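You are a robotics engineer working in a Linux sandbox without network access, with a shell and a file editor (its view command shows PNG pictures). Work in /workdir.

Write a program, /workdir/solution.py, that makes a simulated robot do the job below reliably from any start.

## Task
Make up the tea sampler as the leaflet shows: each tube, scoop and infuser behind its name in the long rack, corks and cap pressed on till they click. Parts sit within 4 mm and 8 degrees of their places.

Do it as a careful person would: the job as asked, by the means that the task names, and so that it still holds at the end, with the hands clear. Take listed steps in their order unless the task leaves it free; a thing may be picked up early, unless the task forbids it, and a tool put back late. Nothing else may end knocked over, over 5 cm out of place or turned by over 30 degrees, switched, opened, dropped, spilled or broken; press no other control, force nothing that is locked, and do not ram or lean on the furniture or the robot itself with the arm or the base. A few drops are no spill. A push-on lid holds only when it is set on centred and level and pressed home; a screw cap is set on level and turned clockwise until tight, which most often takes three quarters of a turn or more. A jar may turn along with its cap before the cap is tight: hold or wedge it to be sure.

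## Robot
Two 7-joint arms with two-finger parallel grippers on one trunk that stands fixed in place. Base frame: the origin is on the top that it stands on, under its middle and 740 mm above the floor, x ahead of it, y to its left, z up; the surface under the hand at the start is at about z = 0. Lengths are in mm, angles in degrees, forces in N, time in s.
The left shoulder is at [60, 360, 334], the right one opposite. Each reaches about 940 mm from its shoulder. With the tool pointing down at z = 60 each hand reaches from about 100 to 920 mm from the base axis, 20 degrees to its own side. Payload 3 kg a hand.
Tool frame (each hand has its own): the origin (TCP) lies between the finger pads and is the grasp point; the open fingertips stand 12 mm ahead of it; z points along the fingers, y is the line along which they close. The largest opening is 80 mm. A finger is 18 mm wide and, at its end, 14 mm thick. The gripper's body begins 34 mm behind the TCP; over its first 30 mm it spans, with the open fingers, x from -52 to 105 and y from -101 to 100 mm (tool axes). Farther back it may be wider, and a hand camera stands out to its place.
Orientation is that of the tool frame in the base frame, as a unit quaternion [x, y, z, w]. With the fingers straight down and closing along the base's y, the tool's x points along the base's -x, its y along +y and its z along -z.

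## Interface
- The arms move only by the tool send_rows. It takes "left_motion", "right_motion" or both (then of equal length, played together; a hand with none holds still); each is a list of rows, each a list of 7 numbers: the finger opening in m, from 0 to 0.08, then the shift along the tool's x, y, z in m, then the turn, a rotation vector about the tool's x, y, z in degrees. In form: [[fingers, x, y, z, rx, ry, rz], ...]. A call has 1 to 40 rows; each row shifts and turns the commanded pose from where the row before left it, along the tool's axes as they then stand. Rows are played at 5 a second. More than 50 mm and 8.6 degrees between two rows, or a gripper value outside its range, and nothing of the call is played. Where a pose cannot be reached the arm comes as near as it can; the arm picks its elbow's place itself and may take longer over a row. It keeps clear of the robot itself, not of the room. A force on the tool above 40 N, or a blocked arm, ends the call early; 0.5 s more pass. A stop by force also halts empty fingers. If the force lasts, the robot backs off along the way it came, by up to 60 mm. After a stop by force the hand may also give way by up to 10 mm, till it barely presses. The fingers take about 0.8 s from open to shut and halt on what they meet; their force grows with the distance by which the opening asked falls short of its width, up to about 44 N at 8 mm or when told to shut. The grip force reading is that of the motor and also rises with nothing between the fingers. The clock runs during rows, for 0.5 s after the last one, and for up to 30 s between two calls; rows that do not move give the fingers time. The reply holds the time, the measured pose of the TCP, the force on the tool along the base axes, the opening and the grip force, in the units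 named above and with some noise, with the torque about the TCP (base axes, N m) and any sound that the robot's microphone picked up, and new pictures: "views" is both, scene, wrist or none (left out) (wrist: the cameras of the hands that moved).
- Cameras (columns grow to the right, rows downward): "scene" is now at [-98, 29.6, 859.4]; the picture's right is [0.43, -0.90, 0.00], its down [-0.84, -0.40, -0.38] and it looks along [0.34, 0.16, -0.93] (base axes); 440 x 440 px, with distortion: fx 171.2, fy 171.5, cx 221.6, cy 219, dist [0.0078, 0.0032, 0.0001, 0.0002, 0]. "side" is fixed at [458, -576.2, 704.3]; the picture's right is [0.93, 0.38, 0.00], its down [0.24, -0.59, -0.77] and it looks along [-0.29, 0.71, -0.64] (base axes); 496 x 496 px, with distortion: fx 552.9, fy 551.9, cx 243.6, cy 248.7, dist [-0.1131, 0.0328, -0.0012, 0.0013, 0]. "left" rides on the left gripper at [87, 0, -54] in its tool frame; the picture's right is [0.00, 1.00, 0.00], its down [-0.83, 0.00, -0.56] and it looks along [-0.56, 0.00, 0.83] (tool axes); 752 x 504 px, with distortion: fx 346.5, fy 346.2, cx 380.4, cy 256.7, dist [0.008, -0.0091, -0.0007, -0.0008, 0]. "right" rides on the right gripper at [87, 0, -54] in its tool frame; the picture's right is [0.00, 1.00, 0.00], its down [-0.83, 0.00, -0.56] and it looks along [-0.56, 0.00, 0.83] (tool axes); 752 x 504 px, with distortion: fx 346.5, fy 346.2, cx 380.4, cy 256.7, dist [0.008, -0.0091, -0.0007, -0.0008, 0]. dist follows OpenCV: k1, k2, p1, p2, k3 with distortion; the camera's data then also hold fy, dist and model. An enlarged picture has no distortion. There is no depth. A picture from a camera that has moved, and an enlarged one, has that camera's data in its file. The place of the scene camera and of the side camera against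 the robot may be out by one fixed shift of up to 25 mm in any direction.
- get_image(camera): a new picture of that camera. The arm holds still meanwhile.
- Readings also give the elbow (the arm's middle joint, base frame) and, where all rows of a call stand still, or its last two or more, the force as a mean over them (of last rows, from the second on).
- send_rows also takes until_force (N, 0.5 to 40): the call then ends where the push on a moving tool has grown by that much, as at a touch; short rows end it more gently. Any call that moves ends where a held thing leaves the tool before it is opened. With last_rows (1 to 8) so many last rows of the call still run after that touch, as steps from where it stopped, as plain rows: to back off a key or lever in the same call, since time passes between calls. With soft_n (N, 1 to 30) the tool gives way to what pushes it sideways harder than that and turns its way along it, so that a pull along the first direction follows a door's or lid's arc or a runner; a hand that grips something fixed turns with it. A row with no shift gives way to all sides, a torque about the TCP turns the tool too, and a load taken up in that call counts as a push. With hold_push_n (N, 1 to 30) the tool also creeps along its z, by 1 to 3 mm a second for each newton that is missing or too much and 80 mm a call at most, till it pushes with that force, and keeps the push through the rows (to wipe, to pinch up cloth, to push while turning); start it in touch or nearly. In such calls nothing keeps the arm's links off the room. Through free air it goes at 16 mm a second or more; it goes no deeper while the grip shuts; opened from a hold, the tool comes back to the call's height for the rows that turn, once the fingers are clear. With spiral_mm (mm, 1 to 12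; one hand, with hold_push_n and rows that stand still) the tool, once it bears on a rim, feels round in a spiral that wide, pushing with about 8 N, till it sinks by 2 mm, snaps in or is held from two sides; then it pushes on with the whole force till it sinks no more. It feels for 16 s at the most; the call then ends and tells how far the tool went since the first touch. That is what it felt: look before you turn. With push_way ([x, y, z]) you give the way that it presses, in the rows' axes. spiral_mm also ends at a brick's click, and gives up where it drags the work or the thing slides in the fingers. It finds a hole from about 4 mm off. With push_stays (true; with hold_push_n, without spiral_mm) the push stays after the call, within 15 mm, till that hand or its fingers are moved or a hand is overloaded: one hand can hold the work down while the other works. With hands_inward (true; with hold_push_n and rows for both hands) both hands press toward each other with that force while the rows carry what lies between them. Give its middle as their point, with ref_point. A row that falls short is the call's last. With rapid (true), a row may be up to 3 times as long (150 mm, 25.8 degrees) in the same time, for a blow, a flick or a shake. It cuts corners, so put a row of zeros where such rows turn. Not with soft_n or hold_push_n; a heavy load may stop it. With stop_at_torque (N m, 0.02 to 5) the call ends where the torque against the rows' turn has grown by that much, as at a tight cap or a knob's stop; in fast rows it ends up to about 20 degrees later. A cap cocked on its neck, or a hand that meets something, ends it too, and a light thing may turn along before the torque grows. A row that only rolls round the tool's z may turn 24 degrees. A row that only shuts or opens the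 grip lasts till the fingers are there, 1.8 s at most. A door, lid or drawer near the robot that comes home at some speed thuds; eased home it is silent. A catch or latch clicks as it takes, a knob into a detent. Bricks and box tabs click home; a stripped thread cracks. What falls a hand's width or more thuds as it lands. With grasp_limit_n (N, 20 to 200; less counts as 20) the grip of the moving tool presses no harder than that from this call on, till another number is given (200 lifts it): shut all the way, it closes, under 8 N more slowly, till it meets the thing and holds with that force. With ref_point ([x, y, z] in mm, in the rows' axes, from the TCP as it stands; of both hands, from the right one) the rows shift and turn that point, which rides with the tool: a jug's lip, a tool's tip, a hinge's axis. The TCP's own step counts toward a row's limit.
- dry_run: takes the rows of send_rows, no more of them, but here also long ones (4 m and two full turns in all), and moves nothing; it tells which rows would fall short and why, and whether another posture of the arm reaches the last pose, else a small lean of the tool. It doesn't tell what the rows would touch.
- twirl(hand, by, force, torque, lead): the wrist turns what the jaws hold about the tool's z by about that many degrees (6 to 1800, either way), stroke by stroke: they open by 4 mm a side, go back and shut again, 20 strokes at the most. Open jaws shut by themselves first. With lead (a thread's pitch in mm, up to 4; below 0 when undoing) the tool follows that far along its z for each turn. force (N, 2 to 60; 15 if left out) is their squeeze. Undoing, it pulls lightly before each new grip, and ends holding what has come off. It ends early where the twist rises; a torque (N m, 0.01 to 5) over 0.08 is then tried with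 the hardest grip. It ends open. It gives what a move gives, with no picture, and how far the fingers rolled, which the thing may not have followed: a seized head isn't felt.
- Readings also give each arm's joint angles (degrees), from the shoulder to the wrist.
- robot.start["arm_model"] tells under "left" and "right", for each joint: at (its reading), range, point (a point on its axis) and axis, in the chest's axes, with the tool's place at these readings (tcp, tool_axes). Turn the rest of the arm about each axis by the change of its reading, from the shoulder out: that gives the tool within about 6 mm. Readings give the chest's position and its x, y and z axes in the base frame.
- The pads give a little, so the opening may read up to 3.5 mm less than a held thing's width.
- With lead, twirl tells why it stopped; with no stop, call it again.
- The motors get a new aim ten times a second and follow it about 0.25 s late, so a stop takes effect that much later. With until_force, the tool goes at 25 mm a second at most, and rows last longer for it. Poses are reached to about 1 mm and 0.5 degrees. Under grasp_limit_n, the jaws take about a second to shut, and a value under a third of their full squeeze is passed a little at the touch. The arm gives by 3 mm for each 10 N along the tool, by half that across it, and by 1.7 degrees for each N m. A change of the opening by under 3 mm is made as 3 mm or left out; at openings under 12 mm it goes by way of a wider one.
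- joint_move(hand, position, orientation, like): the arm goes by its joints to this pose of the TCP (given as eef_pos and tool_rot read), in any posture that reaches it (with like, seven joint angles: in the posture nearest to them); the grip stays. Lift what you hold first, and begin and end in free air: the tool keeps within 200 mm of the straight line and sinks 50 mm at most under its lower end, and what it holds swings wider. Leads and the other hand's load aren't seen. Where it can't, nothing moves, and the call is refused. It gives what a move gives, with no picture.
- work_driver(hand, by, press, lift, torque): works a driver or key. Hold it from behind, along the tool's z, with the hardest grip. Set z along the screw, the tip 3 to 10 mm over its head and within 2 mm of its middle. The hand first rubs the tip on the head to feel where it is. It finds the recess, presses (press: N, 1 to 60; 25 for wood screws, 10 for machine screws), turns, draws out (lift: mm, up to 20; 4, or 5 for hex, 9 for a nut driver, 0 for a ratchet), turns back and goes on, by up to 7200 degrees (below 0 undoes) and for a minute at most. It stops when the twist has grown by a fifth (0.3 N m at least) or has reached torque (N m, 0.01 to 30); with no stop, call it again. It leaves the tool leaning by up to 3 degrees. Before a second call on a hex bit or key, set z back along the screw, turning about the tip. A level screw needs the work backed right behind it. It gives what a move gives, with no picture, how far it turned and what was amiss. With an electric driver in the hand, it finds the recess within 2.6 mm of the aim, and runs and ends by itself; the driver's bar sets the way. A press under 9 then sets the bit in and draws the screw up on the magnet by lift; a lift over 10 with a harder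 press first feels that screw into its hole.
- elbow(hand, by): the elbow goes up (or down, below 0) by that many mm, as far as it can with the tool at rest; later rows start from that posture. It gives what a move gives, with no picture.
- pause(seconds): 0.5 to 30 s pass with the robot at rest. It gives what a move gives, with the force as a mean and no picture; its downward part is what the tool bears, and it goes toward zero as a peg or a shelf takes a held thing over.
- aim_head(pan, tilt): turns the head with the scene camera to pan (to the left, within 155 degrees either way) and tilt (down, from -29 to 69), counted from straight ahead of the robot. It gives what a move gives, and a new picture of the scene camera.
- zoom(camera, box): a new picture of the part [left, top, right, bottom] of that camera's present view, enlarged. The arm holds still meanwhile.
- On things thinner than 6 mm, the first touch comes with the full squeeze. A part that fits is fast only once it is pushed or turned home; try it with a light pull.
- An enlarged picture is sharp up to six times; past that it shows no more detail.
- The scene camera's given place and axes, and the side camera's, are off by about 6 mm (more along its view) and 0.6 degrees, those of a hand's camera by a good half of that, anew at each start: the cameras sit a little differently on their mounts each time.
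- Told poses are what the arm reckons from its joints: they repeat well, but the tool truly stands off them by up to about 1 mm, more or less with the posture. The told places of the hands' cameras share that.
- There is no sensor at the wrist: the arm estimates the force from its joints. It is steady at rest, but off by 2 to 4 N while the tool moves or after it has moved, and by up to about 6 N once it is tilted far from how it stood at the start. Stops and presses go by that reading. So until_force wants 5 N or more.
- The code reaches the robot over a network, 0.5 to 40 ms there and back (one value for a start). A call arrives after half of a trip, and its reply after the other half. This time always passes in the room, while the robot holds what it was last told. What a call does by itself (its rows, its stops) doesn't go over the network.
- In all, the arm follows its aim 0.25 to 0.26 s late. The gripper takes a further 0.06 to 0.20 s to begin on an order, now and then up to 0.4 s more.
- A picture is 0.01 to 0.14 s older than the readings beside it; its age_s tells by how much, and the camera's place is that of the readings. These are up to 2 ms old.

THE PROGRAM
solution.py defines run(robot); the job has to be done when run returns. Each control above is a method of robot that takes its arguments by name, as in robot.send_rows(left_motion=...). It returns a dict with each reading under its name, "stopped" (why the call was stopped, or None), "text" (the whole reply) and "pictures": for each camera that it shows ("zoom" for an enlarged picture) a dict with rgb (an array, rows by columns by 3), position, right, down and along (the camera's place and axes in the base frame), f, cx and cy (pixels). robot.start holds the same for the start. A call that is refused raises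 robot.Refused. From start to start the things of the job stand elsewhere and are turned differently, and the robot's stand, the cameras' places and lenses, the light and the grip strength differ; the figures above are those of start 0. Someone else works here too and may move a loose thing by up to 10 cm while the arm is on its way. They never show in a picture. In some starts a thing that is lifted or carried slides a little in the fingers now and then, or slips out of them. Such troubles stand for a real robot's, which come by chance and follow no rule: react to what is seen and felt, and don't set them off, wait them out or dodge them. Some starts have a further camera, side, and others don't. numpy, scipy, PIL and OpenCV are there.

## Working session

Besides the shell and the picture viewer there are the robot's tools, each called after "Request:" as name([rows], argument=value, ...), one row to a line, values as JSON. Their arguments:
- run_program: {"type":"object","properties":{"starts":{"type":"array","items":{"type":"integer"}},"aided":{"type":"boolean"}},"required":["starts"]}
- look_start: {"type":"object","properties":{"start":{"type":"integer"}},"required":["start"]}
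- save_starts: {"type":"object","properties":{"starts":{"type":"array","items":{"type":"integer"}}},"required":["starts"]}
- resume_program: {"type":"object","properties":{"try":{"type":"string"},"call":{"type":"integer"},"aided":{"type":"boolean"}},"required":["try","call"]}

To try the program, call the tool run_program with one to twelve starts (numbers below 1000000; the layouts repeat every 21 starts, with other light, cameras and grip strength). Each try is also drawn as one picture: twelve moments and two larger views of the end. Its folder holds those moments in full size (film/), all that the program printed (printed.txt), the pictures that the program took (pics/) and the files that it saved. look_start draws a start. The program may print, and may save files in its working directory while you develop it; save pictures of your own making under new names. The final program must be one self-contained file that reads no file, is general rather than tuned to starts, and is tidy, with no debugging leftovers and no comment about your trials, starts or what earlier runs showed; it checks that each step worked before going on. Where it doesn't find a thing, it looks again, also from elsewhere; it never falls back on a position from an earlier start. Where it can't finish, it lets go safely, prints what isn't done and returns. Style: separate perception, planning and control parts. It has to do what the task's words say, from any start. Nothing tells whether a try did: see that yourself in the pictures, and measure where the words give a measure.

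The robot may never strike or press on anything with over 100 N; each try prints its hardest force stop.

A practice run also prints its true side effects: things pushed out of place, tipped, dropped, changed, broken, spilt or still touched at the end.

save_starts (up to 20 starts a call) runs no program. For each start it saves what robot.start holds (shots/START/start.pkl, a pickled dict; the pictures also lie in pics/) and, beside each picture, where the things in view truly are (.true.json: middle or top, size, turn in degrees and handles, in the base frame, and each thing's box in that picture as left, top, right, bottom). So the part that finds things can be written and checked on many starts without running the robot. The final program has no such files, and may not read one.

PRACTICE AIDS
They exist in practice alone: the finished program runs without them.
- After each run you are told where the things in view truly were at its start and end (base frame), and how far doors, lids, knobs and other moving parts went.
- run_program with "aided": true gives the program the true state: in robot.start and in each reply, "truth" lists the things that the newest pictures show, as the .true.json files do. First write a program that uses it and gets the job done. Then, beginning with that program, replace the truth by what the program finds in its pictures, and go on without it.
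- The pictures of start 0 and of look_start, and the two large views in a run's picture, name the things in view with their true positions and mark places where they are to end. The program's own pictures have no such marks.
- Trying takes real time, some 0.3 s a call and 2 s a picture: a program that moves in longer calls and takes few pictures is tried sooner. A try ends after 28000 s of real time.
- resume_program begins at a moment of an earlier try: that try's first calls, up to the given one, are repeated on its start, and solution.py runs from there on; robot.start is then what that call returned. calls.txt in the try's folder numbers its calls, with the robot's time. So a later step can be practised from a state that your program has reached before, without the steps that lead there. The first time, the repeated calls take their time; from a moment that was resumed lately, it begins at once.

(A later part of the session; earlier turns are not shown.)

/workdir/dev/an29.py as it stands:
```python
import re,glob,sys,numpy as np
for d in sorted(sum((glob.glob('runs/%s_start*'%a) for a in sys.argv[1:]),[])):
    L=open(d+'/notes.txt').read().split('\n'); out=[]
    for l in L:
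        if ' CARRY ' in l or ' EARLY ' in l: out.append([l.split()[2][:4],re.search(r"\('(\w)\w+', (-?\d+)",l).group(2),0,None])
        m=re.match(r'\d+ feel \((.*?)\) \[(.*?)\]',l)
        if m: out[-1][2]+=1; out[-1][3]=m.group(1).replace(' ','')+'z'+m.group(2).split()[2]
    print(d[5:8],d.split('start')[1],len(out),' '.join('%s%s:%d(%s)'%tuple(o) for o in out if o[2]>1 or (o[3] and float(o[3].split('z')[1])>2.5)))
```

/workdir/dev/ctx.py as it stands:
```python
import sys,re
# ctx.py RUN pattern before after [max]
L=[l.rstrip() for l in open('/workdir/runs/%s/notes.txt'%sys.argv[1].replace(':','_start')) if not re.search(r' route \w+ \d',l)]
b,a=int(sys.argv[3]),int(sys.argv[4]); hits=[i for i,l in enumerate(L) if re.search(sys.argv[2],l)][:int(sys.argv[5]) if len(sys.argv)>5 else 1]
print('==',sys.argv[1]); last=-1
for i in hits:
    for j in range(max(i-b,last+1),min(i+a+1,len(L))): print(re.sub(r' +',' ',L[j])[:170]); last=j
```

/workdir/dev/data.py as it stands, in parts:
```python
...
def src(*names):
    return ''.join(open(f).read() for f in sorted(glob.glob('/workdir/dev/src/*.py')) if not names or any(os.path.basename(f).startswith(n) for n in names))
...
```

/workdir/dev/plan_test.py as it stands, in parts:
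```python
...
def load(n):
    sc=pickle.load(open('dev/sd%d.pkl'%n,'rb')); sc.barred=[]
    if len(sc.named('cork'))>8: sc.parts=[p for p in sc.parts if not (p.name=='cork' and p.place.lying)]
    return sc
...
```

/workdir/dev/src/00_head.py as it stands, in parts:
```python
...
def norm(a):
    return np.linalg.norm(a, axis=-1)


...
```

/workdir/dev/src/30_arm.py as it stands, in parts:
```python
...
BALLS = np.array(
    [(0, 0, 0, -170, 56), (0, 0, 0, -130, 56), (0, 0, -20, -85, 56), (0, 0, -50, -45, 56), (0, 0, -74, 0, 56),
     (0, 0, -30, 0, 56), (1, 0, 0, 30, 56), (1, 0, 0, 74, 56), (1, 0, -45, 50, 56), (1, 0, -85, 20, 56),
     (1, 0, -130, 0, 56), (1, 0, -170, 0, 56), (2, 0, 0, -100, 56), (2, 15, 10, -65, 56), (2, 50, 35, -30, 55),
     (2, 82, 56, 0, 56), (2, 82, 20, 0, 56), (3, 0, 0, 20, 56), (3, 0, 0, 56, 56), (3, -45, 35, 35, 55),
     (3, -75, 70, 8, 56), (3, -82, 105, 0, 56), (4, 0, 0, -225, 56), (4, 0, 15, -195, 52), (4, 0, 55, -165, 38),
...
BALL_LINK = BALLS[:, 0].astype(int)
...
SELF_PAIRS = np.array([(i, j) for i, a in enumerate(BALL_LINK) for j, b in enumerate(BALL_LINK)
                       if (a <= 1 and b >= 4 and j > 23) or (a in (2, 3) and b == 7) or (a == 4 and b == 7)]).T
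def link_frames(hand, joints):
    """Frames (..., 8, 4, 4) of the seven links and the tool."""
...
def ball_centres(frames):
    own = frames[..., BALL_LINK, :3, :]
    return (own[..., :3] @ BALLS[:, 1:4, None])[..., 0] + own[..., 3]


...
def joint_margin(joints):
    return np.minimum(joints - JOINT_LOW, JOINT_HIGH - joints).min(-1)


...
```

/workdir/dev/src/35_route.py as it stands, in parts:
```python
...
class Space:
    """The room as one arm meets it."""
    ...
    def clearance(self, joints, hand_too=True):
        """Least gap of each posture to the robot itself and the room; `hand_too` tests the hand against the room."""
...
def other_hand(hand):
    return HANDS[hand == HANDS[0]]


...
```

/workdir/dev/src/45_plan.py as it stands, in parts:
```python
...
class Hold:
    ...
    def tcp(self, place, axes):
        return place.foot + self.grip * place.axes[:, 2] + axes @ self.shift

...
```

Request:
run_program(starts=[43,47,50,56,58,59,60,62,63,72,73,74], aided=true)

```text
start 43: the program ran to its end; ended at 849 s after 630 calls; force stops 0; side effects: none; picture: runs/018_start43/film.png
truly, at the start (base frame, mm): sampler rack middle [266.0, 0.0, 21.0], turned -90.0 degrees; mint tube middle [314.0, -340.0, 56.0], turned -103.0 degrees; rose tube middle [309.0, 266.0, 56.0], turned -89.0 degrees; chamomile tube middle [392.0, -382.0, 56.0], turned -79.0 degrees; lavender tube middle [330.0, 380.0, 56.0], turned -115.0 degrees; marigold tube middle [326.0, -396.0, 56.0], turned -55.0 degrees; cornflower tube middle [397.0, 367.0, 56.0], turned -91.0 degrees; rosehip tube middle [320.0, 323.0, 56.0], turned -104.0 degrees; cinnamon tube middle [302.0, -283.0, 56.0], turned -94.0 degrees; tea scoop middle [386.0, 310.0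, 60.0], turned -101.0 degrees; stick infuser middle [380.0, -326.0, 56.0], turned -78.0 degrees; cork stopper middle [227.0, 302.0, 14.0], turned -173.0 degrees; cork stopper middle [467.0, 384.0, 14.0], turned 87.0 degrees; cork stopper middle [394.0, 152.0, 14.0], turned -130.0 degrees; cork stopper middle [80.0, 136.0, 14.0], turned 129.0 degrees; cork stopper middle [146.0, 147.0, 14.0], turned 110.0 degrees
truly, at the end (base frame, mm): sampler rack middle [267.0, 0.0, 21.0], turned -90.0 degrees; mint tube middle [268.0, 126.0, 62.0], turned -44.0 degrees; rose tube middle [267.0, 91.0, 62.0], turned -98.0 degrees; chamomile tube middle [267.0, 54.0, 62.0], turned 50.0 degrees; lavender tube middle [266.0, 19.0, 62.0], turned -146.0 degrees; marigold tube middle [266.0, -17.0, 62.0], turned 169.0 degrees; cornflower tube middle [266.0, -54.0, 62.0], turned -136.0 degrees; rosehip tube middle [266.0, -90.0, 62.0], turned -149.0 degrees; cinnamon tube middle [265.0, -126.0, 62.0], turned -125.0 degrees; tea scoop middle [268.0, 163.0, 66.0], turned -90.0 degrees; stick infuser middle [265.0, -162.0, 62.0], turned -66.0 degrees; cork stopper middle [267.0, 91.0, 114.0], turned -171.0 degrees; cork stopper middle [268.0, 126.0, 114.0], turned 116.0 degrees; cork stopper middle [267.0, 54.0, 114.0], turned -123.0 degrees; cork stopper middle [266.0, -17.0, 114.0], turned 104.0 degrees; cork stopper middle [266.0, 19.0, 114.0], turned 94.0 degrees
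The tea sampler is made up.

start 47: the program ran to its end; ended at 881 s after 624 calls; force stops 0; side effects: none; picture: runs/018_start47/film.png
truly, at the start (base frame, mm): sampler rack middle [247.0, 76.0, 21.0], turned -87.0 degrees; mint tube middle [337.0, -226.0, 56.0], turned -111.0 degrees; rose tube middle [267.0, 363.0, 56.0], turned -89.0 degrees; chamomile tube middle [409.0, -279.0, 56.0], turned -87.0 degrees; lavender tube middle [289.0, 477.0, 56.0], turned -115.0 degrees; marigold tube middle [341.0, -284.0, 56.0], turned -63.0 degrees; cornflower tube middle [356.0, 464.0, 56.0], turned -91.0 degrees; rosehip tube middle [278.0, 420.0, 56.0], turned -104.0 degrees; cinnamon tube middle [333.0, -168.0, 56.0], turned -102.0 degrees; tea scoop middle [345.0, 407.0, 60.0], turned -101.0 degrees; stick infuser middle [405.0, -221.0, 56.0], turned -86.0 degrees; cork stopper middle [422.0, 312.0, 14.0], turned -169.0 degrees; cork stopper middle [353.0, 160.0, 14.0], turned -166.0 degrees; cork stopper middle [348.0, 52.0, 14.0], turned 9.0 degrees; cork stopper middle [91.0, 73.0, 14.0], turned -40.0 degrees; cork stopper middle [425.0, 186.0, 14.0], turned 115.0 degrees
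truly, at the end (base frame, mm): sampler rack middle [247.0, 76.0, 21.0], turned -87.0 degrees; mint tube middle [241.0, 203.0, 62.0], turned -166.0 degrees; rose tube middle [242.0, 166.0, 62.0], turned -78.0 degrees; chamomile tube middle [245.0, 130.0, 62.0], turned -69.0 degrees; lavender tube middle [246.0, 95.0, 62.0], turned 128.0 degrees; marigold tube middle [248.0, 58.0, 62.0], turned -81.0 degrees; cornflower tube middle [250.0, 22.0, 62.0], turned -171.0 degrees; rosehip tube middle [252.0, -14.0, 62.0], turned -100.0 degrees; cinnamon tube middle [253.0, -49.0, 62.0], turned -90.0 degrees; tea scoop middle [238.0, 239.0, 66.0], turned -88.0 degrees; stick infuser middle [256.0, -87.0, 62.0], turned -131.0 degrees; cork stopper middle [241.0, 203.0, 114.0], turned -151.0 degrees; cork stopper middle [246.0, 95.0, 114.0], turned -150.0 degrees; cork stopper middle [250.0, 22.0, 114.0], turned -17.0 degrees; cork stopper middle [248.0, 58.0, 114.0], turned -112.0 degrees; cork stopper middle [245.0, 130.0, 114.0], turned 135.0 degrees
The tea sampler is made up.

start 50: the program ran to its end; ended at 886 s after 624 calls; force stops 0; side effects: none; picture: runs/018_start50/film.png
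truly, at the start (base frame, mm): sampler rack middle [259.0, 20.0, 21.0], turned 88.0 degrees; mint tube middle [256.0, -312.0, 56.0], turned -116.0 degrees; rose tube middle [264.0, 320.0, 56.0], turned -77.0 degrees; chamomile tube middle [323.0, -372.0, 56.0], turned -92.0 degrees; lavender tube middle [262.0, 436.0, 56.0], turned -103.0 degrees; marigold tube middle [255.0, -370.0, 56.0], turned -68.0 degrees; cornflower tube middle [330.0, 438.0, 56.0], turned -79.0 degrees; rosehip tube middle [263.0, 378.0, 56.0], turned -92.0 degrees; cinnamon tube middle [257.0, -254.0, 56.0], turned -107.0 degrees; tea scoop middle [331.0, 380.0, 60.0], turned -89.0 degrees; stick infuser middle [324.0, -314.0, 56.0], turned -91.0 degrees; cork stopper middle [404.0, 152.0, 14.0], turned 34.0 degrees; cork stopper middle [208.0, 256.0, 14.0], turned -107.0 degrees; cork stopper middle [133.0, -106.0, 14.0], turned -91.0 degrees; cork stopper middle [369.0, 61.0, 14.0], turned 162.0 degrees; cork stopper middle [162.0, 55.0, 14.0], turned 18.0 degrees
truly, at the end (base frame, mm): sampler rack middle [259.0, 20.0, 21.0], turned 88.0 degrees; mint tube middle [255.0, -106.0, 62.0], turned -121.0 degrees; rose tube middle [257.0, -70.0, 62.0], turned -72.0 degrees; chamomile tube middle [257.0, -34.0, 62.0], turned -94.0 degrees; lavender tube middle [259.0, 2.0, 62.0], turned 21.0 degrees; marigold tube middle [260.0, 37.0, 62.0], turned -67.0 degrees; cornflower tube middle [262.0, 73.0, 62.0], turned -143.0 degrees; rosehip tube middle [262.0, 109.0, 62.0], turned -19.0 degrees; cinnamon tube middle [264.0, 146.0, 62.0], turned 117.0 degrees; tea scoop middle [253.0, -142.0, 66.0], turned 89.0 degrees; stick infuser middle [265.0, 183.0, 62.0], turned 37.0 degrees; cork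 stopper middle [262.0, 109.0, 114.0], turned 62.0 degrees; cork stopper middle [264.0, 146.0, 114.0], turned -47.0 degrees; cork stopper middle [257.0, -34.0, 114.0], turned -62.0 degrees; cork stopper middle [262.0, 73.0, 114.0], turned -166.0 degrees; cork stopper middle [260.0, 37.0, 114.0], turned -5.0 degrees
The tea sampler is made up.

start 56: the program ran to its end; ended at 861 s after 619 calls; force stops 0; side effects: none; picture: runs/018_start56/film.png
truly, at the start (base frame, mm): sampler rack middle [298.0, 27.0, 21.0], turned -100.0 degrees; mint tube middle [235.0, -337.0, 56.0], turned -115.0 degrees; rose tube middle [233.0, 297.0, 56.0], turned -88.0 degrees; chamomile tube middle [303.0, -395.0, 56.0], turned -91.0 degrees; lavender tube middle [254.0, 411.0, 56.0], turned -114.0 degrees; marigold tube middle [235.0, -395.0, 56.0], turned -67.0 degrees; cornflower tube middle [321.0, 399.0, 56.0], turned -90.0 degrees; rosehip tube middle [244.0, 354.0, 56.0], turned -103.0 degrees; cinnamon tube middle [235.0, -279.0, 56.0], turned -106.0 degrees; tea scoop middle [311.0, 342.0, 60.0], turned -100.0 degrees; stick infuser middle [303.0, -337.0, 56.0], turned -90.0 degrees; cork stopper middle [395.0, 462.0, 14.0], turned 45.0 degrees; cork stopper middle [147.0, 30.0, 14.0], turned -14.0 degrees; cork stopper middle [421.0, 99.0, 14.0], turned 131.0 degrees; cork stopper middle [455.0, 341.0, 14.0], turned 60.0 degrees; cork stopper middle [398.0, -222.0, 14.0], turned 119.0 degrees
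truly, at the end (base frame, mm): sampler rack middle [298.0, 27.0, 21.0], turned -100.0 degrees; mint tube middle [321.0, 151.0, 62.0], turned -171.0 degrees; rose tube middle [314.0, 115.0, 62.0], turned -120.0 degrees; chamomile tube middle [307.0, 79.0, 62.0], turned 48.0 degrees; lavender tube middle [301.0, 45.0, 62.0], turned -40.0 degrees; marigold tube middle [295.0, 9.0, 62.0], turned -176.0 degrees; cornflower tube middle [288.0, -26.0, 62.0], turned 34.0 degrees; rosehip tube middle [282.0, -63.0, 62.0], turned 0.0 degrees; cinnamon tube middle [274.0, -98.0, 62.0], turned -111.0 degrees; tea scoop middle [328.0, 187.0, 66.0], turned -100.0 degrees; stick infuser middle [268.0, -133.0, 62.0], turned -160.0 degrees; cork stopper middle [321.0, 151.0, 114.0], turned -40.0 degrees; cork stopper middle [301.0, 45.0, 114.0], turned -46.0 degrees; cork stopper middle [307.0, 79.0, 114.0], turned 142.0 degrees; cork stopper middle [314.0, 115.0, 114.0], turned 79.0 degrees; cork stopper middle [282.0, -63.0, 114.0], turned 153.0 degrees
The tea sampler is made up.

start 58: the program ran to its end; ended at 995 s after 676 calls; force stops 0; side effects: none; picture: runs/018_start58/film.png
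truly, at the start (base frame, mm): sampler rack middle [260.0, 220.0, 21.0], turned -90.0 degrees; mint tube middle [275.0, -94.0, 56.0], turned -116.0 degrees; rose tube middle [178.0, 481.0, 56.0], turned -92.0 degrees; chamomile tube middle [342.0, -154.0, 56.0], turned -92.0 degrees; lavender tube middle [206.0, 594.0, 56.0], turned -118.0 degrees; marigold tube middle [274.0, -152.0, 56.0], turned -68.0 degrees; cornflower tube middle [272.0, 577.0, 56.0], turned -94.0 degrees; rosehip tube middle [192.0, 537.0, 56.0], turned -107.0 degrees; cinnamon tube middle [276.0, -36.0, 56.0], turned -107.0 degrees; tea scoop middle [258.0, 521.0, 60.0], turned -104.0 degrees; stick infuser middle [343.0, -96.0, 56.0], turned -91.0 degrees; cork stopper middle [453.0, 381.0, 14.0], turned -91.0 degrees; cork stopper middle [396.0, 114.0, 14.0], turned 134.0 degrees; cork stopper middle [391.0, 312.0, 14.0], turned 83.0 degrees; cork stopper middle [358.0, 567.0, 14.0], turned 11.0 degrees; cork stopper middle [123.0, 168.0, 14.0], turned -176.0 degrees
truly, at the end (base frame, mm): sampler rack middle [260.0, 220.0, 21.0], turned -90.0 degrees; mint tube middle [260.0, 347.0, 62.0], turned -27.0 degrees; rose tube middle [260.0, 309.0, 62.0], turned -155.0 degrees; chamomile tube middle [260.0, 273.0, 62.0], turned -20.0 degrees; lavender tube middle [260.0, 239.0, 62.0], turned 146.0 degrees; marigold tube middle [261.0, 202.0, 62.0], turned -143.0 degrees; cornflower tube middle [260.0, 167.0, 62.0], turned 161.0 degrees; rosehip tube middle [260.0, 129.0, 62.0], turned 115.0 degrees; cinnamon tube middle [260.0, 95.0, 62.0], turned -92.0 degrees; tea scoop middle [261.0, 383.0, 66.0], turned -90.0 degrees; stick infuser middle [259.0, 57.0, 62.0], turned -75.0 degrees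; cork stopper middle [260.0, 309.0, 114.0], turned -24.0 degrees; cork stopper middle [260.0, 167.0, 114.0], turned 155.0 degrees; cork stopper middle [260.0, 273.0, 114.0], turned 98.0 degrees; cork stopper middle [260.0, 347.0, 114.0], turned -7.0 degrees; cork stopper middle [260.0, 239.0, 114.0], turned 160.0 degrees
The tea sampler is made up.

start 59: the program ran to its end; ended at 866 s after 605 calls; force stops 0; side effects: none; picture: runs/018_start59/film.png
truly, at the start (base frame, mm): sampler rack middle [253.0, 34.0, 21.0], turned -91.0 degrees; mint tube middle [269.0, -296.0, 56.0], turned -119.0 degrees; rose tube middle [338.0, 304.0, 56.0], turned -83.0 degrees; chamomile tube middle [333.0, -358.0, 56.0], turned -95.0 degrees; lavender tube middle [349.0, 419.0, 56.0], turned -109.0 degrees; marigold tube middle [265.0, -354.0, 56.0], turned -71.0 degrees; cornflower tube middle [417.0, 413.0, 56.0], turned -85.0 degrees; rosehip tube middle [344.0, 362.0, 56.0], turned -98.0 degrees; cinnamon tube middle [273.0, -238.0, 56.0], turned -110.0 degrees; tea scoop middle [411.0, 355.0, 60.0], turned -95.0 degrees; stick infuser middle [337.0, -300.0, 56.0], turned -94.0 degrees; cork stopper middle [163.0, 65.0, 14.0], turned 104.0 degrees; cork stopper middle [141.0, 212.0, 14.0], turned 169.0 degrees; cork stopper middle [451.0, -143.0, 14.0], turned -36.0 degrees; cork stopper middle [394.0, -5.0, 14.0], turned -165.0 degrees; cork stopper middle [351.0, 190.0, 14.0], turned 104.0 degrees
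truly, at the end (base frame, mm): sampler rack middle [253.0, 34.0, 21.0], turned -91.0 degrees; mint tube middle [255.0, 159.0, 62.0], turned -180.0 degrees; rose tube middle [255.0, 123.0, 62.0], turned -84.0 degrees; chamomile tube middle [253.0, 87.0, 62.0], turned -57.0 degrees; lavender tube middle [253.0, 52.0, 62.0], turned -170.0 degrees; marigold tube middle [253.0, 15.0, 62.0], turned -102.0 degrees; cornflower tube middle [252.0, -20.0, 62.0], turned -116.0 degrees; rosehip tube middle [251.0, -57.0, 62.0], turned -84.0 degrees; cinnamon tube middle [251.0, -93.0, 62.0], turned -126.0 degrees; tea scoop middle [256.0, 197.0, 66.0], turned -90.0 degrees; stick infuser middle [250.0, -130.0, 62.0], turned -135.0 degrees; cork stopper middle [253.0, 87.0, 114.0], turned 153.0 degrees; cork stopper middle [255.0, 159.0, 114.0], turned 154.0 degrees; cork stopper middle [251.0, -57.0, 114.0], turned 9.0 degrees; cork stopper middle [253.0, 52.0, 114.0], turned -143.0 degrees; cork stopper middle [255.0, 123.0, 114.0], turned 85.0 degrees
SETBACK cork cinnamon 647 the cork is not where it was
The tea sampler is made up.

start 60: the program ran to its end; ended at 951 s after 709 calls; force stops 0; side effects: none; picture: runs/018_start60/film.png
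truly, at the start (base frame, mm): sampler rack middle [306.0, 212.0, 21.0], turned -101.0 degrees; mint tube middle [266.0, -95.0, 56.0], turned -115.0 degrees; rose tube middle [182.0, 526.0, 56.0], turned -94.0 degrees; chamomile tube middle [334.0, -153.0, 56.0], turned -91.0 degrees; lavender tube middle [213.0, 638.0, 56.0], turned -120.0 degrees; marigold tube middle [266.0, -153.0, 56.0], turned -67.0 degrees; cornflower tube middle [279.0, 619.0, 56.0], turned -96.0 degrees; rosehip tube middle [197.0, 582.0, 56.0], turned -109.0 degrees; cinnamon tube middle [266.0, -37.0, 56.0], turned -106.0 degrees; tea scoop middle [263.0, 563.0, 60.0], turned -106.0 degrees; stick infuser middle [334.0, -95.0, 56.0], turned -90.0 degrees; cork stopper middle [461.0, 299.0, 14.0], turned 177.0 degrees; cork stopper middle [460.0, 184.0, 14.0], turned -139.0 degrees; cork stopper middle [167.0, 236.0, 14.0], turned 70.0 degrees; cork stopper middle [441.0, 380.0, 14.0], turned 99.0 degrees; cork stopper middle [183.0, 57.0, 14.0], turned 116.0 degrees
truly, at the end (base frame, mm): sampler rack middle [306.0, 212.0, 21.0], turned -102.0 degrees; mint tube middle [331.0, 335.0, 62.0], turned -52.0 degrees; rose tube middle [324.0, 300.0, 62.0], turned -63.0 degrees; chamomile tube middle [318.0, 264.0, 62.0], turned 3.0 degrees; lavender tube middle [310.0, 229.0, 62.0], turned 120.0 degrees; marigold tube middle [303.0, 194.0, 62.0], turned -153.0 degrees; cornflower tube middle [296.0, 159.0, 62.0], turned -167.0 degrees; rosehip tube middle [288.0, 124.0, 62.0], turned 121.0 degrees; cinnamon tube middle [281.0, 89.0, 62.0], turned -103.0 degrees; tea scoop middle [339.0, 371.0, 66.0], turned -100.0 degrees; stick infuser middle [273.0, 51.0, 62.0], turned -57.0 degrees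; cork stopper middle [324.0, 300.0, 114.0], turned -163.0 degrees; cork stopper middle [318.0, 264.0, 114.0], turned -57.0 degrees; cork stopper middle [310.0, 229.0, 114.0], turned 55.0 degrees; cork stopper middle [331.0, 335.0, 114.0], turned 94.0 degrees; cork stopper middle [296.0, 159.0, 114.0], turned 119.0 degrees
SETBACK rosehip rosehip 356 no way found for the left arm
The tea sampler is made up.

start 62: the program ran to its end; ended at 897 s after 558 calls; force stops 0; side effects: none; picture: runs/018_start62/film.png
truly, at the start (base frame, mm): sampler rack middle [260.0, 28.0, 21.0], turned -91.0 degrees; mint tube middle [318.0, -323.0, 56.0], turned -86.0 degrees; rose tube middle [387.0, 284.0, 56.0], turned -71.0 degrees; chamomile tube middle [405.0, -341.0, 56.0], turned -62.0 degrees; lavender tube middle [373.0, 399.0, 56.0], turned -97.0 degrees; marigold tube middle [346.0, -374.0, 56.0], turned -38.0 degrees; cornflower tube middle [441.0, 407.0, 56.0], turned -73.0 degrees; rosehip tube middle [380.0, 342.0, 56.0], turned -86.0 degrees; cinnamon tube middle [290.0, -272.0, 56.0], turned -77.0 degrees; tea scoop middle [448.0, 350.0, 60.0], turned -83.0 degrees; stick infuser middle [377.0, -290.0, 56.0], turned -61.0 degrees; cork stopper middle [461.0, 140.0, 14.0], turned -55.0 degrees; cork stopper middle [93.0, -22.0, 14.0], turned 85.0 degrees; cork stopper middle [144.0, -15.0, 14.0], turned 113.0 degrees; cork stopper middle [431.0, -115.0, 14.0], turned -4.0 degrees; cork stopper middle [104.0, -110.0, 14.0], turned 173.0 degrees
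truly, at the end (base frame, mm): sampler rack middle [260.0, 28.0, 21.0], turned -91.0 degrees; mint tube middle [263.0, 154.0, 62.0], turned 152.0 degrees; rose tube middle [261.0, 118.0, 62.0], turned -72.0 degrees; chamomile tube middle [261.0, 82.0, 62.0], turned -33.0 degrees; lavender tube middle [261.0, 45.0, 62.0], turned -158.0 degrees; marigold tube middle [260.0, 11.0, 62.0], turned -129.0 degrees; cornflower tube middle [260.0, -25.0, 62.0], turned -157.0 degrees; rosehip tube middle [259.0, -62.0, 62.0], turned -87.0 degrees; cinnamon tube middle [258.0, -98.0, 62.0], turned -123.0 degrees; tea scoop middle [448.0, 350.0, 60.0], turned -83.0 degrees; stick infuser middle [377.0, -290.0, 56.0], turned -61.0 degrees; cork stopper middle [263.0, 154.0, 114.0], turned -31.0 degrees; cork stopper middle [261.0, 45.0, 114.0], turned 3.0 degrees; cork stopper middle [261.0, 82.0, 114.0], turned 91.0 degrees; cork stopper middle [260.0, -25.0, 114.0], turned -7.0 degrees; cork stopper middle [259.0, -62.0, 114.0], turned -165.0 degrees
SETBACK cork mint 416 the cork is not where it was
SETBACK cork cinnamon 719 no way found for the left arm
SETBACK cork cinnamon 857 no way found for the left arm
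SETBACK cork cinnamon 897 no way found for the left arm
SETBACK cork cinnamon 897 no way found for the left arm
SETBACK cork cinnamon 897 no way found for the left arm
SETBACK cork cinnamon 897 no way found for the left arm
Stopped: no way found for the left arm
Not done: cork to the cinnamon hole; scoop to the scoop hole; infuser to the infuser hole; cap to the infuser hole

start 63: the program ran to its end; ended at 1029 s after 667 calls; force stops 0; side effects: none; picture: runs/018_start63/film.png
truly, at the start (base frame, mm): sampler rack middle [203.0, 181.0, 21.0], turned -93.0 degrees; mint tube middle [233.0, -157.0, 56.0], turned -113.0 degrees; rose tube middle [176.0, 466.0, 56.0], turned -82.0 degrees; chamomile tube middle [302.0, -213.0, 56.0], turned -89.0 degrees; lavender tube middle [184.0, 581.0, 56.0], turned -108.0 degrees; marigold tube middle [234.0, -215.0, 56.0], turned -65.0 degrees; cornflower tube middle [252.0, 577.0, 56.0], turned -84.0 degrees; rosehip tube middle [180.0, 524.0, 56.0], turned -97.0 degrees; cinnamon tube middle [231.0, -99.0, 56.0], turned -104.0 degrees; tea scoop middle [248.0, 519.0, 60.0], turned -94.0 degrees; stick infuser middle [301.0, -156.0, 56.0], turned -88.0 degrees; cork stopper middle [16.0, 224.0, 14.0], turned 165.0 degrees; cork stopper middle [389.0, 484.0, 14.0], turned -12.0 degrees; cork stopper middle [356.0, 62.0, 14.0], turned 12.0 degrees; cork stopper middle [96.0, 231.0, 14.0], turned 128.0 degrees; cork stopper middle [75.0, 62.0, 14.0], turned -3.0 degrees
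truly, at the end (base frame, mm): sampler rack middle [203.0, 181.0, 21.0], turned -93.0 degrees; mint tube middle [209.0, 306.0, 62.0], turned -162.0 degrees; rose tube middle [208.0, 270.0, 62.0], turned -157.0 degrees; chamomile tube middle [206.0, 235.0, 62.0], turned 177.0 degrees; lavender tube middle [204.0, 198.0, 62.0], turned 148.0 degrees; marigold tube middle [202.0, 162.0, 62.0], turned 159.0 degrees; cornflower tube middle [200.0, 126.0, 62.0], turned 162.0 degrees; rosehip tube middle [198.0, 92.0, 62.0], turned 98.0 degrees; cinnamon tube middle [196.0, 55.0, 62.0], turned -108.0 degrees; tea scoop middle [212.0, 343.0, 66.0], turned -95.0 degrees; stick infuser middle [195.0, 18.0, 62.0], turned 177.0 degrees; cork stopper middle [208.0, 270.0, 114.0], turned 173.0 degrees; cork stopper middle [196.0, 55.0, 114.0], turned -89.0 degrees; cork stopper middle [204.0, 198.0, 114.0], turned 94.0 degrees; cork stopper middle [200.0, 126.0, 114.0], turned -169.0 degrees; cork stopper middle [202.0, 162.0, 114.0], turned -78.0 degrees
SETBACK cornflower cornflower 369 stopped in row 4 (left hand): the held thing left 
The tea sampler is made up.

start 72: the program ran to its end; ended at 865 s after 597 calls; force stops 0; side effects: none; picture: runs/018_start72/film.png
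truly, at the start (base frame, mm): sampler rack middle [269.0, 232.0, 21.0], turned -88.0 degrees; mint tube middle [264.0, -98.0, 56.0], turned -111.0 degrees; rose tube middle [153.0, 516.0, 56.0], turned -77.0 degrees; chamomile tube middle [336.0, -150.0, 56.0], turned -87.0 degrees; lavender tube middle [150.0, 632.0, 56.0], turned -103.0 degrees; marigold tube middle [268.0, -155.0, 56.0], turned -63.0 degrees; cornflower tube middle [218.0, 634.0, 56.0], turned -79.0 degrees; rosehip tube middle [152.0, 574.0, 56.0], turned -92.0 degrees; cinnamon tube middle [260.0, -40.0, 56.0], turned -102.0 degrees; tea scoop middle [220.0, 576.0, 60.0], turned -89.0 degrees; stick infuser middle [332.0, -93.0, 56.0], turned -86.0 degrees; cork stopper middle [422.0, 240.0, 14.0], turned 86.0 degrees; cork stopper middle [416.0, 436.0, 14.0], turned -143.0 degrees; cork stopper middle [149.0, 228.0, 14.0], turned -90.0 degrees; cork stopper middle [147.0, 164.0, 14.0], turned -31.0 degrees; cork stopper middle [45.0, 78.0, 14.0], turned 134.0 degrees
truly, at the end (base frame, mm): sampler rack middle [269.0, 232.0, 21.0], turned -88.0 degrees; mint tube middle [265.0, 358.0, 62.0], turned 57.0 degrees; rose tube middle [265.0, 321.0, 62.0], turned -153.0 degrees; chamomile tube middle [267.0, 285.0, 62.0], turned 5.0 degrees; lavender tube middle [269.0, 250.0, 62.0], turned 150.0 degrees; marigold tube middle [270.0, 214.0, 62.0], turned -135.0 degrees; cornflower tube middle [271.0, 177.0, 62.0], turned 179.0 degrees; rosehip tube middle [274.0, 141.0, 62.0], turned 127.0 degrees; cinnamon tube middle [275.0, 105.0, 62.0], turned -85.0 degrees; tea scoop middle [263.0, 395.0, 66.0], turned -88.0 degrees; stick infuser middle [275.0, 68.0, 62.0], turned -44.0 degrees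; cork stopper middle [267.0, 285.0, 114.0], turned 82.0 degrees; cork stopper middle [265.0, 358.0, 114.0], turned -63.0 degrees; cork stopper middle [269.0, 250.0, 114.0], turned -97.0 degrees; cork stopper middle [270.0, 214.0, 114.0], turned -45.0 degrees; cork stopper middle [271.0, 177.0, 114.0], turned 35.0 degrees
The tea sampler is made up.

start 73: the program ran to its end; ended at 831 s after 598 calls; force stops 0; side effects: none; picture: runs/018_start73/film.png
truly, at the start (base frame, mm): sampler rack middle [288.0, -20.0, 21.0], turned -80.0 degrees; mint tube middle [314.0, -372.0, 56.0], turned -117.0 degrees; rose tube middle [252.0, 241.0, 56.0], turned -77.0 degrees; chamomile tube middle [379.0, -433.0, 56.0], turned -93.0 degrees; lavender tube middle [249.0, 357.0, 56.0], turned -103.0 degrees; marigold tube middle [311.0, -430.0, 56.0], turned -69.0 degrees; cornflower tube middle [317.0, 359.0, 56.0], turned -79.0 degrees; rosehip tube middle [251.0, 299.0, 56.0], turned -92.0 degrees; cinnamon tube middle [316.0, -314.0, 56.0], turned -108.0 degrees; tea scoop middle [319.0, 301.0, 60.0], turned -89.0 degrees; stick infuser middle [382.0, -375.0, 56.0], turned -92.0 degrees; cork stopper middle [144.0, 236.0, 14.0], turned 83.0 degrees; cork stopper middle [126.0, 181.0, 14.0], turned 156.0 degrees; cork stopper middle [99.0, -54.0, 14.0], turned -99.0 degrees; cork stopper middle [489.0, -274.0, 14.0], turned 23.0 degrees; cork stopper middle [107.0, -122.0, 14.0], turned -12.0 degrees
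truly, at the end (base frame, mm): sampler rack middle [288.0, -20.0, 21.0], turned -80.0 degrees; mint tube middle [266.0, 105.0, 62.0], turned -18.0 degrees; rose tube middle [272.0, 68.0, 62.0], turned -96.0 degrees; chamomile tube middle [278.0, 33.0, 62.0], turned -8.0 degrees; lavender tube middle [285.0, -3.0, 62.0], turned -140.0 degrees; marigold tube middle [292.0, -37.0, 62.0], turned 133.0 degrees; cornflower tube middle [298.0, -73.0, 62.0], turned -113.0 degrees; rosehip tube middle [304.0, -108.0, 62.0], turned -141.0 degrees; cinnamon tube middle [311.0, -144.0, 62.0], turned -107.0 degrees; tea scoop middle [259.0, 140.0, 66.0], turned -79.0 degrees; stick infuser middle [318.0, -180.0, 62.0], turned -71.0 degrees; cork stopper middle [266.0, 105.0, 114.0], turned 109.0 degrees; cork stopper middle [272.0, 68.0, 114.0], turned 148.0 degrees; cork stopper middle [278.0, 33.0, 114.0], turned -157.0 degrees; cork stopper middle [311.0, -144.0, 115.0], turned -26.0 degrees; cork stopper middle [292.0, -37.0, 114.0], turned -17.0 degrees
The tea sampler is made up.

start 74: the program ran to its end; ended at 1192 s after 741 calls; force stops 0; side effects: none; picture: runs/018_start74/film.png
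truly, at the start (base frame, mm): sampler rack middle [246.0, 319.0, 21.0], turned -93.0 degrees; mint tube middle [294.0, 7.0, 56.0], turned -116.0 degrees; rose tube middle [241.0, 610.0, 56.0], turned -80.0 degrees; chamomile tube middle [361.0, -52.0, 56.0], turned -92.0 degrees; lavender tube middle [245.0, 726.0, 56.0], turned -106.0 degrees; marigold tube middle [293.0, -51.0, 56.0], turned -68.0 degrees; cornflower tube middle [313.0, 724.0, 56.0], turned -82.0 degrees; rosehip tube middle [243.0, 668.0, 56.0], turned -95.0 degrees; cinnamon tube middle [295.0, 65.0, 56.0], turned -107.0 degrees; tea scoop middle [311.0, 666.0, 60.0], turned -92.0 degrees; stick infuser middle [362.0, 6.0, 56.0], turned -91.0 degrees; cork stopper middle [356.0, 532.0, 14.0], turned 32.0 degrees; cork stopper middle [361.0, 300.0, 14.0], turned -22.0 degrees; cork stopper middle [433.0, 401.0, 14.0], turned 69.0 degrees; cork stopper middle [492.0, 10.0, 14.0], turned 178.0 degrees; cork stopper middle [444.0, 491.0, 14.0], turned -50.0 degrees
truly, at the end (base frame, mm): sampler rack middle [246.0, 319.0, 21.0], turned -93.0 degrees; mint tube middle [252.0, 445.0, 62.0], turned 172.0 degrees; rose tube middle [251.0, 410.0, 62.0], turned -11.0 degrees; chamomile tube middle [249.0, 373.0, 62.0], turned -131.0 degrees; lavender tube middle [247.0, 337.0, 62.0], turned 33.0 degrees; marigold tube middle [245.0, 301.0, 62.0], turned 4.0 degrees; cornflower tube middle [244.0, 265.0, 62.0], turned 152.0 degrees; rosehip tube middle [242.0, 229.0, 62.0], turned -176.0 degrees; cinnamon tube middle [239.0, 193.0, 62.0], turned -80.0 degrees; tea scoop middle [253.0, 484.0, 66.0], turned -85.0 degrees; stick infuser middle [237.0, 156.0, 62.0], turned -62.0 degrees; cork stopper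 middle [252.0, 445.0, 114.0], turned -13.0 degrees; cork stopper middle [247.0, 337.0, 114.0], turned -31.0 degrees; cork stopper middle [249.0, 373.0, 114.0], turned 153.0 degrees; cork stopper middle [244.0, 265.0, 114.0], turned -141.0 degrees; cork stopper middle [251.0, 410.0, 114.0], turned -143.0 degrees
SETBACK rose rose 231 stopped in row 4 (left hand): the held thing left 
SETBACK chamomile chamomile 350 stopped in row 4 (right hand): the held thing left
SETBACK chamomile chamomile 401 stopped in row 4 (right hand): the held thing left
The tea sampler is made up.
```

```bash
cd /workdir; cat /tmp/p1.txt /tmp/p2.txt; python3 dev/an29.py 018; python3 dev/ctx.py 018:73 "to cinnamon.*" 0 0 2 | tail -1;  grep -n -A16 "CARRY cork.*cinnamon" runs/018_start73/notes.txt | grep "press\|feel" | cut -c1-100;  python3 dev/ctx.py 018:74 "CARRY scoop" 0 12 1 | cut -c1-150
```

```text
0 212 kR30(4, 3)! kR-30! kL> scL-45(0.20)
1 53 
2 80 kL-55>
3 153 kR30(4, 3)(0.35)!
4 564 kL-50> scL-25(0.21)
5 199 scR15>
6 171 kL-50> cork NONE
7 171 caL15>
8 250 
9 443 scL-35(0.20)
10 55 
11 166 kR30(4, 3)! laL50(0.49) kR-20(0.46)
12 161 kL-55(4, 3)(0.36)> scL> scR25(0.46)
13 112 kL-45> scL-60(0.20)
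14 63 
15 434 
16 434 kR15! scL-30(0.20) caR>
17 173 
18 189 
19 178 caR-55(0.14)!
20 303 scR5(0.48)
018 43 19 cinn0:3(1.7,0.0z-0.4) infu0:2(-1.7,0.0z0.5)
018 47 20 
018 50 19 lave15:1(0.0,0.0z2.6)
018 56 19 
018 58 21 
018 59 20 
018 60 20 
018 62 18 rose0:2(-1.7,0.0z0.3)
018 63 22 cork0:1(0.0,0.0z3.5) cork30:2(-1.7,0.0z0.7)
018 72 19 
018 73 19 
018 74 23 cork30:1(0.0,0.0z2.8) lave50:3(1.7,0.0z0.6)
482 CARRY cork [ 490. -273. 0.] to cinnamon ('left', 0, False, (0, 0)) 150.0 -90.0 1.0 1.0 1.0
210-502 feel (0.0, 0.0) [-0.2 -0.2  1.1] [-0.6  1.   0.9]
211-503 press 4 [-0.4 -0.8 -0.6] [-0.5  1.5  9.7] None
212-504 press 6 [ 0.4 -0.7 -0.4] [-1.1  1.8 11.7] None
213-505 press 8 [ 0.3 -0.2 -0.5] [-0.8  1.5 16. ] None
214-506 press 9 [ 0.1 -0.7 -0.5] [-0.7  1.8 18.5] None
215-507 press 10 [ 0.2 -0.9 -0.6] [-0.8  1.7 20.3] None
216-508 press 12 [ 0.1 -0.7 -1.3] [-1.2  2.  22.9] snap
== 018:74
643 CARRY scoop [310. 665. 6.] to scoop ('left', -25, False, (0, 0)) -120.0 -117.0 0.6 1.0 0.5
650 see scoop [ 1. 0. -0.] 0.73
653 see scoop [-0.1 -0.1 -0.1] 0.67
657 grip 25.0 [ 0.1 -0.8 1. ] [-2.79 1.4 -0.04] 32.7
664 rack [0.2 0.2 0. ] 1.0
668 rack [-0.1 -0.3 0. ] 1.0
670 feel (0.0, 0.0) [-0.9 1.4 1.7] [-1.1 1.6 0.2]
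673 see scoop [-2.8 0. -0. ] 0.25
683 see scoop [-0.8 -0.9 -0. ] 0.12
687 see scoop [0.3 3.2 0. ] 0.35
690 see scoop [-2.5 3.7 -0.1] 0.62
690 CARRY infuser [362. 6. 6.] to infuser ('right', 0, False, (0, 0)) -120.0 -90.0 1.0 1.0 1.0
694 see infuser [-0.1 0.2 -0.1] 1.0
```

```bash
cd /workdir; grep -B12 -m1 "SETBACK.*no way" runs/018_start62/notes.txt | cut -c1-260; grep -B14 -m1 "SETBACK.*no way" runs/018_start60/notes.txt | cut -c1-260; grep -c POSTURE runs/018_*/notes.txt | tr '\n' ' ' | sed 's#runs/018_start##g;s#/notes.txt##g'; grep -c REFUSED runs/018_*/notes.txt | tr '\n' ' '| sed 's#runs/018_start##g;s#/notes.txt##g'
```

```text
488 see rosehip [-0.2  0.1  0. ] 0.89
490 feel (0.0, 0.0) [ 0.2 -0.2  1.1] [-0.2  0.5  1.1]
491 press 4 [ 0.6 -1.9  0.1] [-0.8  2.1 12.4] None
492 press 6 [-0.3 -1.  -0.3] [ 0.4  0.2 13.8] None
493 press 8 [ 0.2 -0.8 -0.3] [-0.4  0.  19.4] None
494 press 9 [ 0.  -0.3 -1.2] [-0.4 -0.1 21.2] snap
498 CARRY cork [ -18. -131.    0.] to cinnamon ('left', -15, False, (0, 0)) -147.0 -120.0 0.51 1.0 1.0
498 route left None
498 route left None
498 route left None
498 route left None
498 route left None
498 SETBACK ('cork', 'cinnamon') no way found for the left arm
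212 route left 6
219 see rosehip [ 0.2  0.5 -0. ] 0.85
222 see rosehip [ 0.   0.  -0.4] 0.89
226 grip 25.7 [-0.3 -0.3 -0. ] [ 0.34  0.41 -0.78] 45.5
228 route left 4
230 REFUSED joint_move it found no way there; nothing moved
231 route left 2
231 REFUSED joint_move it found no way there; nothing moved
232 route left 2
232 REFUSED joint_move it found no way there; nothing moved
233 route left 2
233 REFUSED joint_move it found no way there; nothing moved
234 route left 2
234 REFUSED joint_move it found no way there; nothing moved
235 SETBACK ('rosehip', 'rosehip') no way found for the left arm
43:0 47:0 50:0 56:0 58:0 59:0 60:0 62:1 63:0 72:0 73:0 74:2 43:0 47:0 50:1 56:0 58:0 59:0 60:5 62:0 63:0 72:0 73:0 74:0 
```

```bash
cd /workdir; cat > dev/an31.py <<'E'
import sys,re; sys.path.insert(0,'dev')
from data import *
exec(src()); np.set_printoptions(precision=0,suppress=True,linewidth=200)
rows=[]
for run in sorted(glob.glob('runs/01[789]_start*')+glob.glob('runs/02*_start*')):
    if not os.path.exists(run+'/log.pkl'): continue
    log=pickle.load(open(run+'/log.pkl','rb')); last=None
    for c,(name,k,r,t) in enumerate(log):
        if name=='joint_move':
            h=k['hand']; a=np.array(last[h+'_joint angles']); b=np.array(k['like']); line=np.linspace(a,b,25); F=link_frames(h,line); tcp=F[:,7,:3,3]
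            sp=Space(h,np.array(last[other_hand(h)+'_joint angles']),[]); cl=sp.clearance(line)
            d=tcp[-1]-tcp[0]; t_=np.clip((tcp-tcp[0])@d/(d@d+1e-9),0,1); dev=norm(tcp-tcp[0]-t_[:,None]*d).max()
            C=ball_centres(F); i,j=SELF_PAIRS; G=(norm(C[:,i]-C[:,j])-BALLS[i,4]-BALLS[j,4]).min(0); m=G.argmin()
            f=(cl.min(),dev,min(tcp[0,2],tcp[-1,2])-tcp[:,2].min(),joint_margin(a),joint_margin(b),G.min(),BALL_LINK[i[m]],BALL_LINK[j[m]],last[h+'_width'])
            rows.append(('refused' in r,)+f)
            if 'refused' in r: print(run[5:],c,h[0],a,b,'clr,dev,sink,ma,mb,self,l,l,w',np.array(f))
        if 'left_eef_pos' in r: last=r
R=np.array(rows,float); print(len(R)); 
for j,n in enumerate('clr dev sink ma mb self'.split()): print(n,np.percentile(R[R[:,0]==0,j+1],[0,1,5,50,95,99,100]))
E
python3 dev/an31.py
```

```text
017_start44 330 l [-67. -15.  88. 142.  72.  32. -93.] [ -91.   17.  107.  146.   14.   53. -124.] clr,dev,sink,ma,mb,self,l,l,w [43. 28. 16. 32. 28. 21.  4.  7. 26.]
017_start44 331 l [-67. -15.  88. 142.  72.  32. -93.] [ -78.    9.   97.  143.   30.   45. -117.] clr,dev,sink,ma,mb,self,l,l,w [43. 13.  4. 32. 31. 21.  4.  7. 26.]
017_start44 332 l [-67. -15.  88. 142.  72.  32. -93.] [ -88.   19.   96.  143.   10.   53. -124.] clr,dev,sink,ma,mb,self,l,l,w [43. 18.  3. 32. 31. 21.  4.  7. 26.]
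017_start49 222 r [ 26. -44.   2. 129.  -1.  65. -96.] [  0. -62.   0. 100.   0.  65.   0.] clr,dev,sink,ma,mb,self,l,l,w [37. 57.  0. 45. 37. 15.  4.  7. 37.]
018_start50 3 r [ 18. -13.   6. 126.   1.  67.  23.] [  0. -45.   0.  80.   0.  70.   0.] clr,dev,sink,ma,mb,self,l,l,w [ 71. 127.   0.  48.  54.  49.   4.   7.  80.]
018_start60 231 l [ 97.   8. -90. 128.  16.  57. -42.] [103. -19. -71. 124.  -3.  64. -93.] clr,dev,sink,ma,mb,self,l,l,w [37. 21.  0. 46. 50. 15.  4.  7. 26.]
018_start60 232 l [ 97.   8. -90. 128.  16.  57. -42.] [ 112.  -29.  -69.  136.  -17.   67. -124.] clr,dev,sink,ma,mb,self,l,l,w [37. 28. 15. 46. 38. 15.  4.  7. 26.]
018_start60 233 l [ 97.   8. -90. 128.  16.  57. -42.] [ 100.  -23.  -71.  133.  -10.   64. -117.] clr,dev,sink,ma,mb,self,l,l,w [37. 19.  9. 46. 41. 15.  4.  7. 26.]
018_start60 234 l [ 97.   8. -90. 128.  16.  57. -42.] [ 108.  -28.  -69.  137.  -18.   67. -132.] clr,dev,sink,ma,mb,self,l,l,w [37. 25. 21. 46. 37. 15.  4.  7. 26.]
018_start60 235 l [ 97.   8. -90. 128.  16.  57. -42.] [ 101.  -21.  -72.  134.   -7.   58. -105.] clr,dev,sink,ma,mb,self,l,l,w [37. 18. 11. 46. 40. 15.  4.  7. 26.]
3262
clr [ 2. 19. 29. 53. 80. 86. 92.]
dev [  0.   0.   1.  21.  92. 117. 127.]
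sink [ 0.  0.  0.  0.  8. 15. 39.]
ma [ 2.  2. 12. 42. 72. 80. 84.]
mb [ 5.  9. 14. 41. 71. 81. 84.]
self [ 2. 15. 15. 35. 60. 66. 70.]
```

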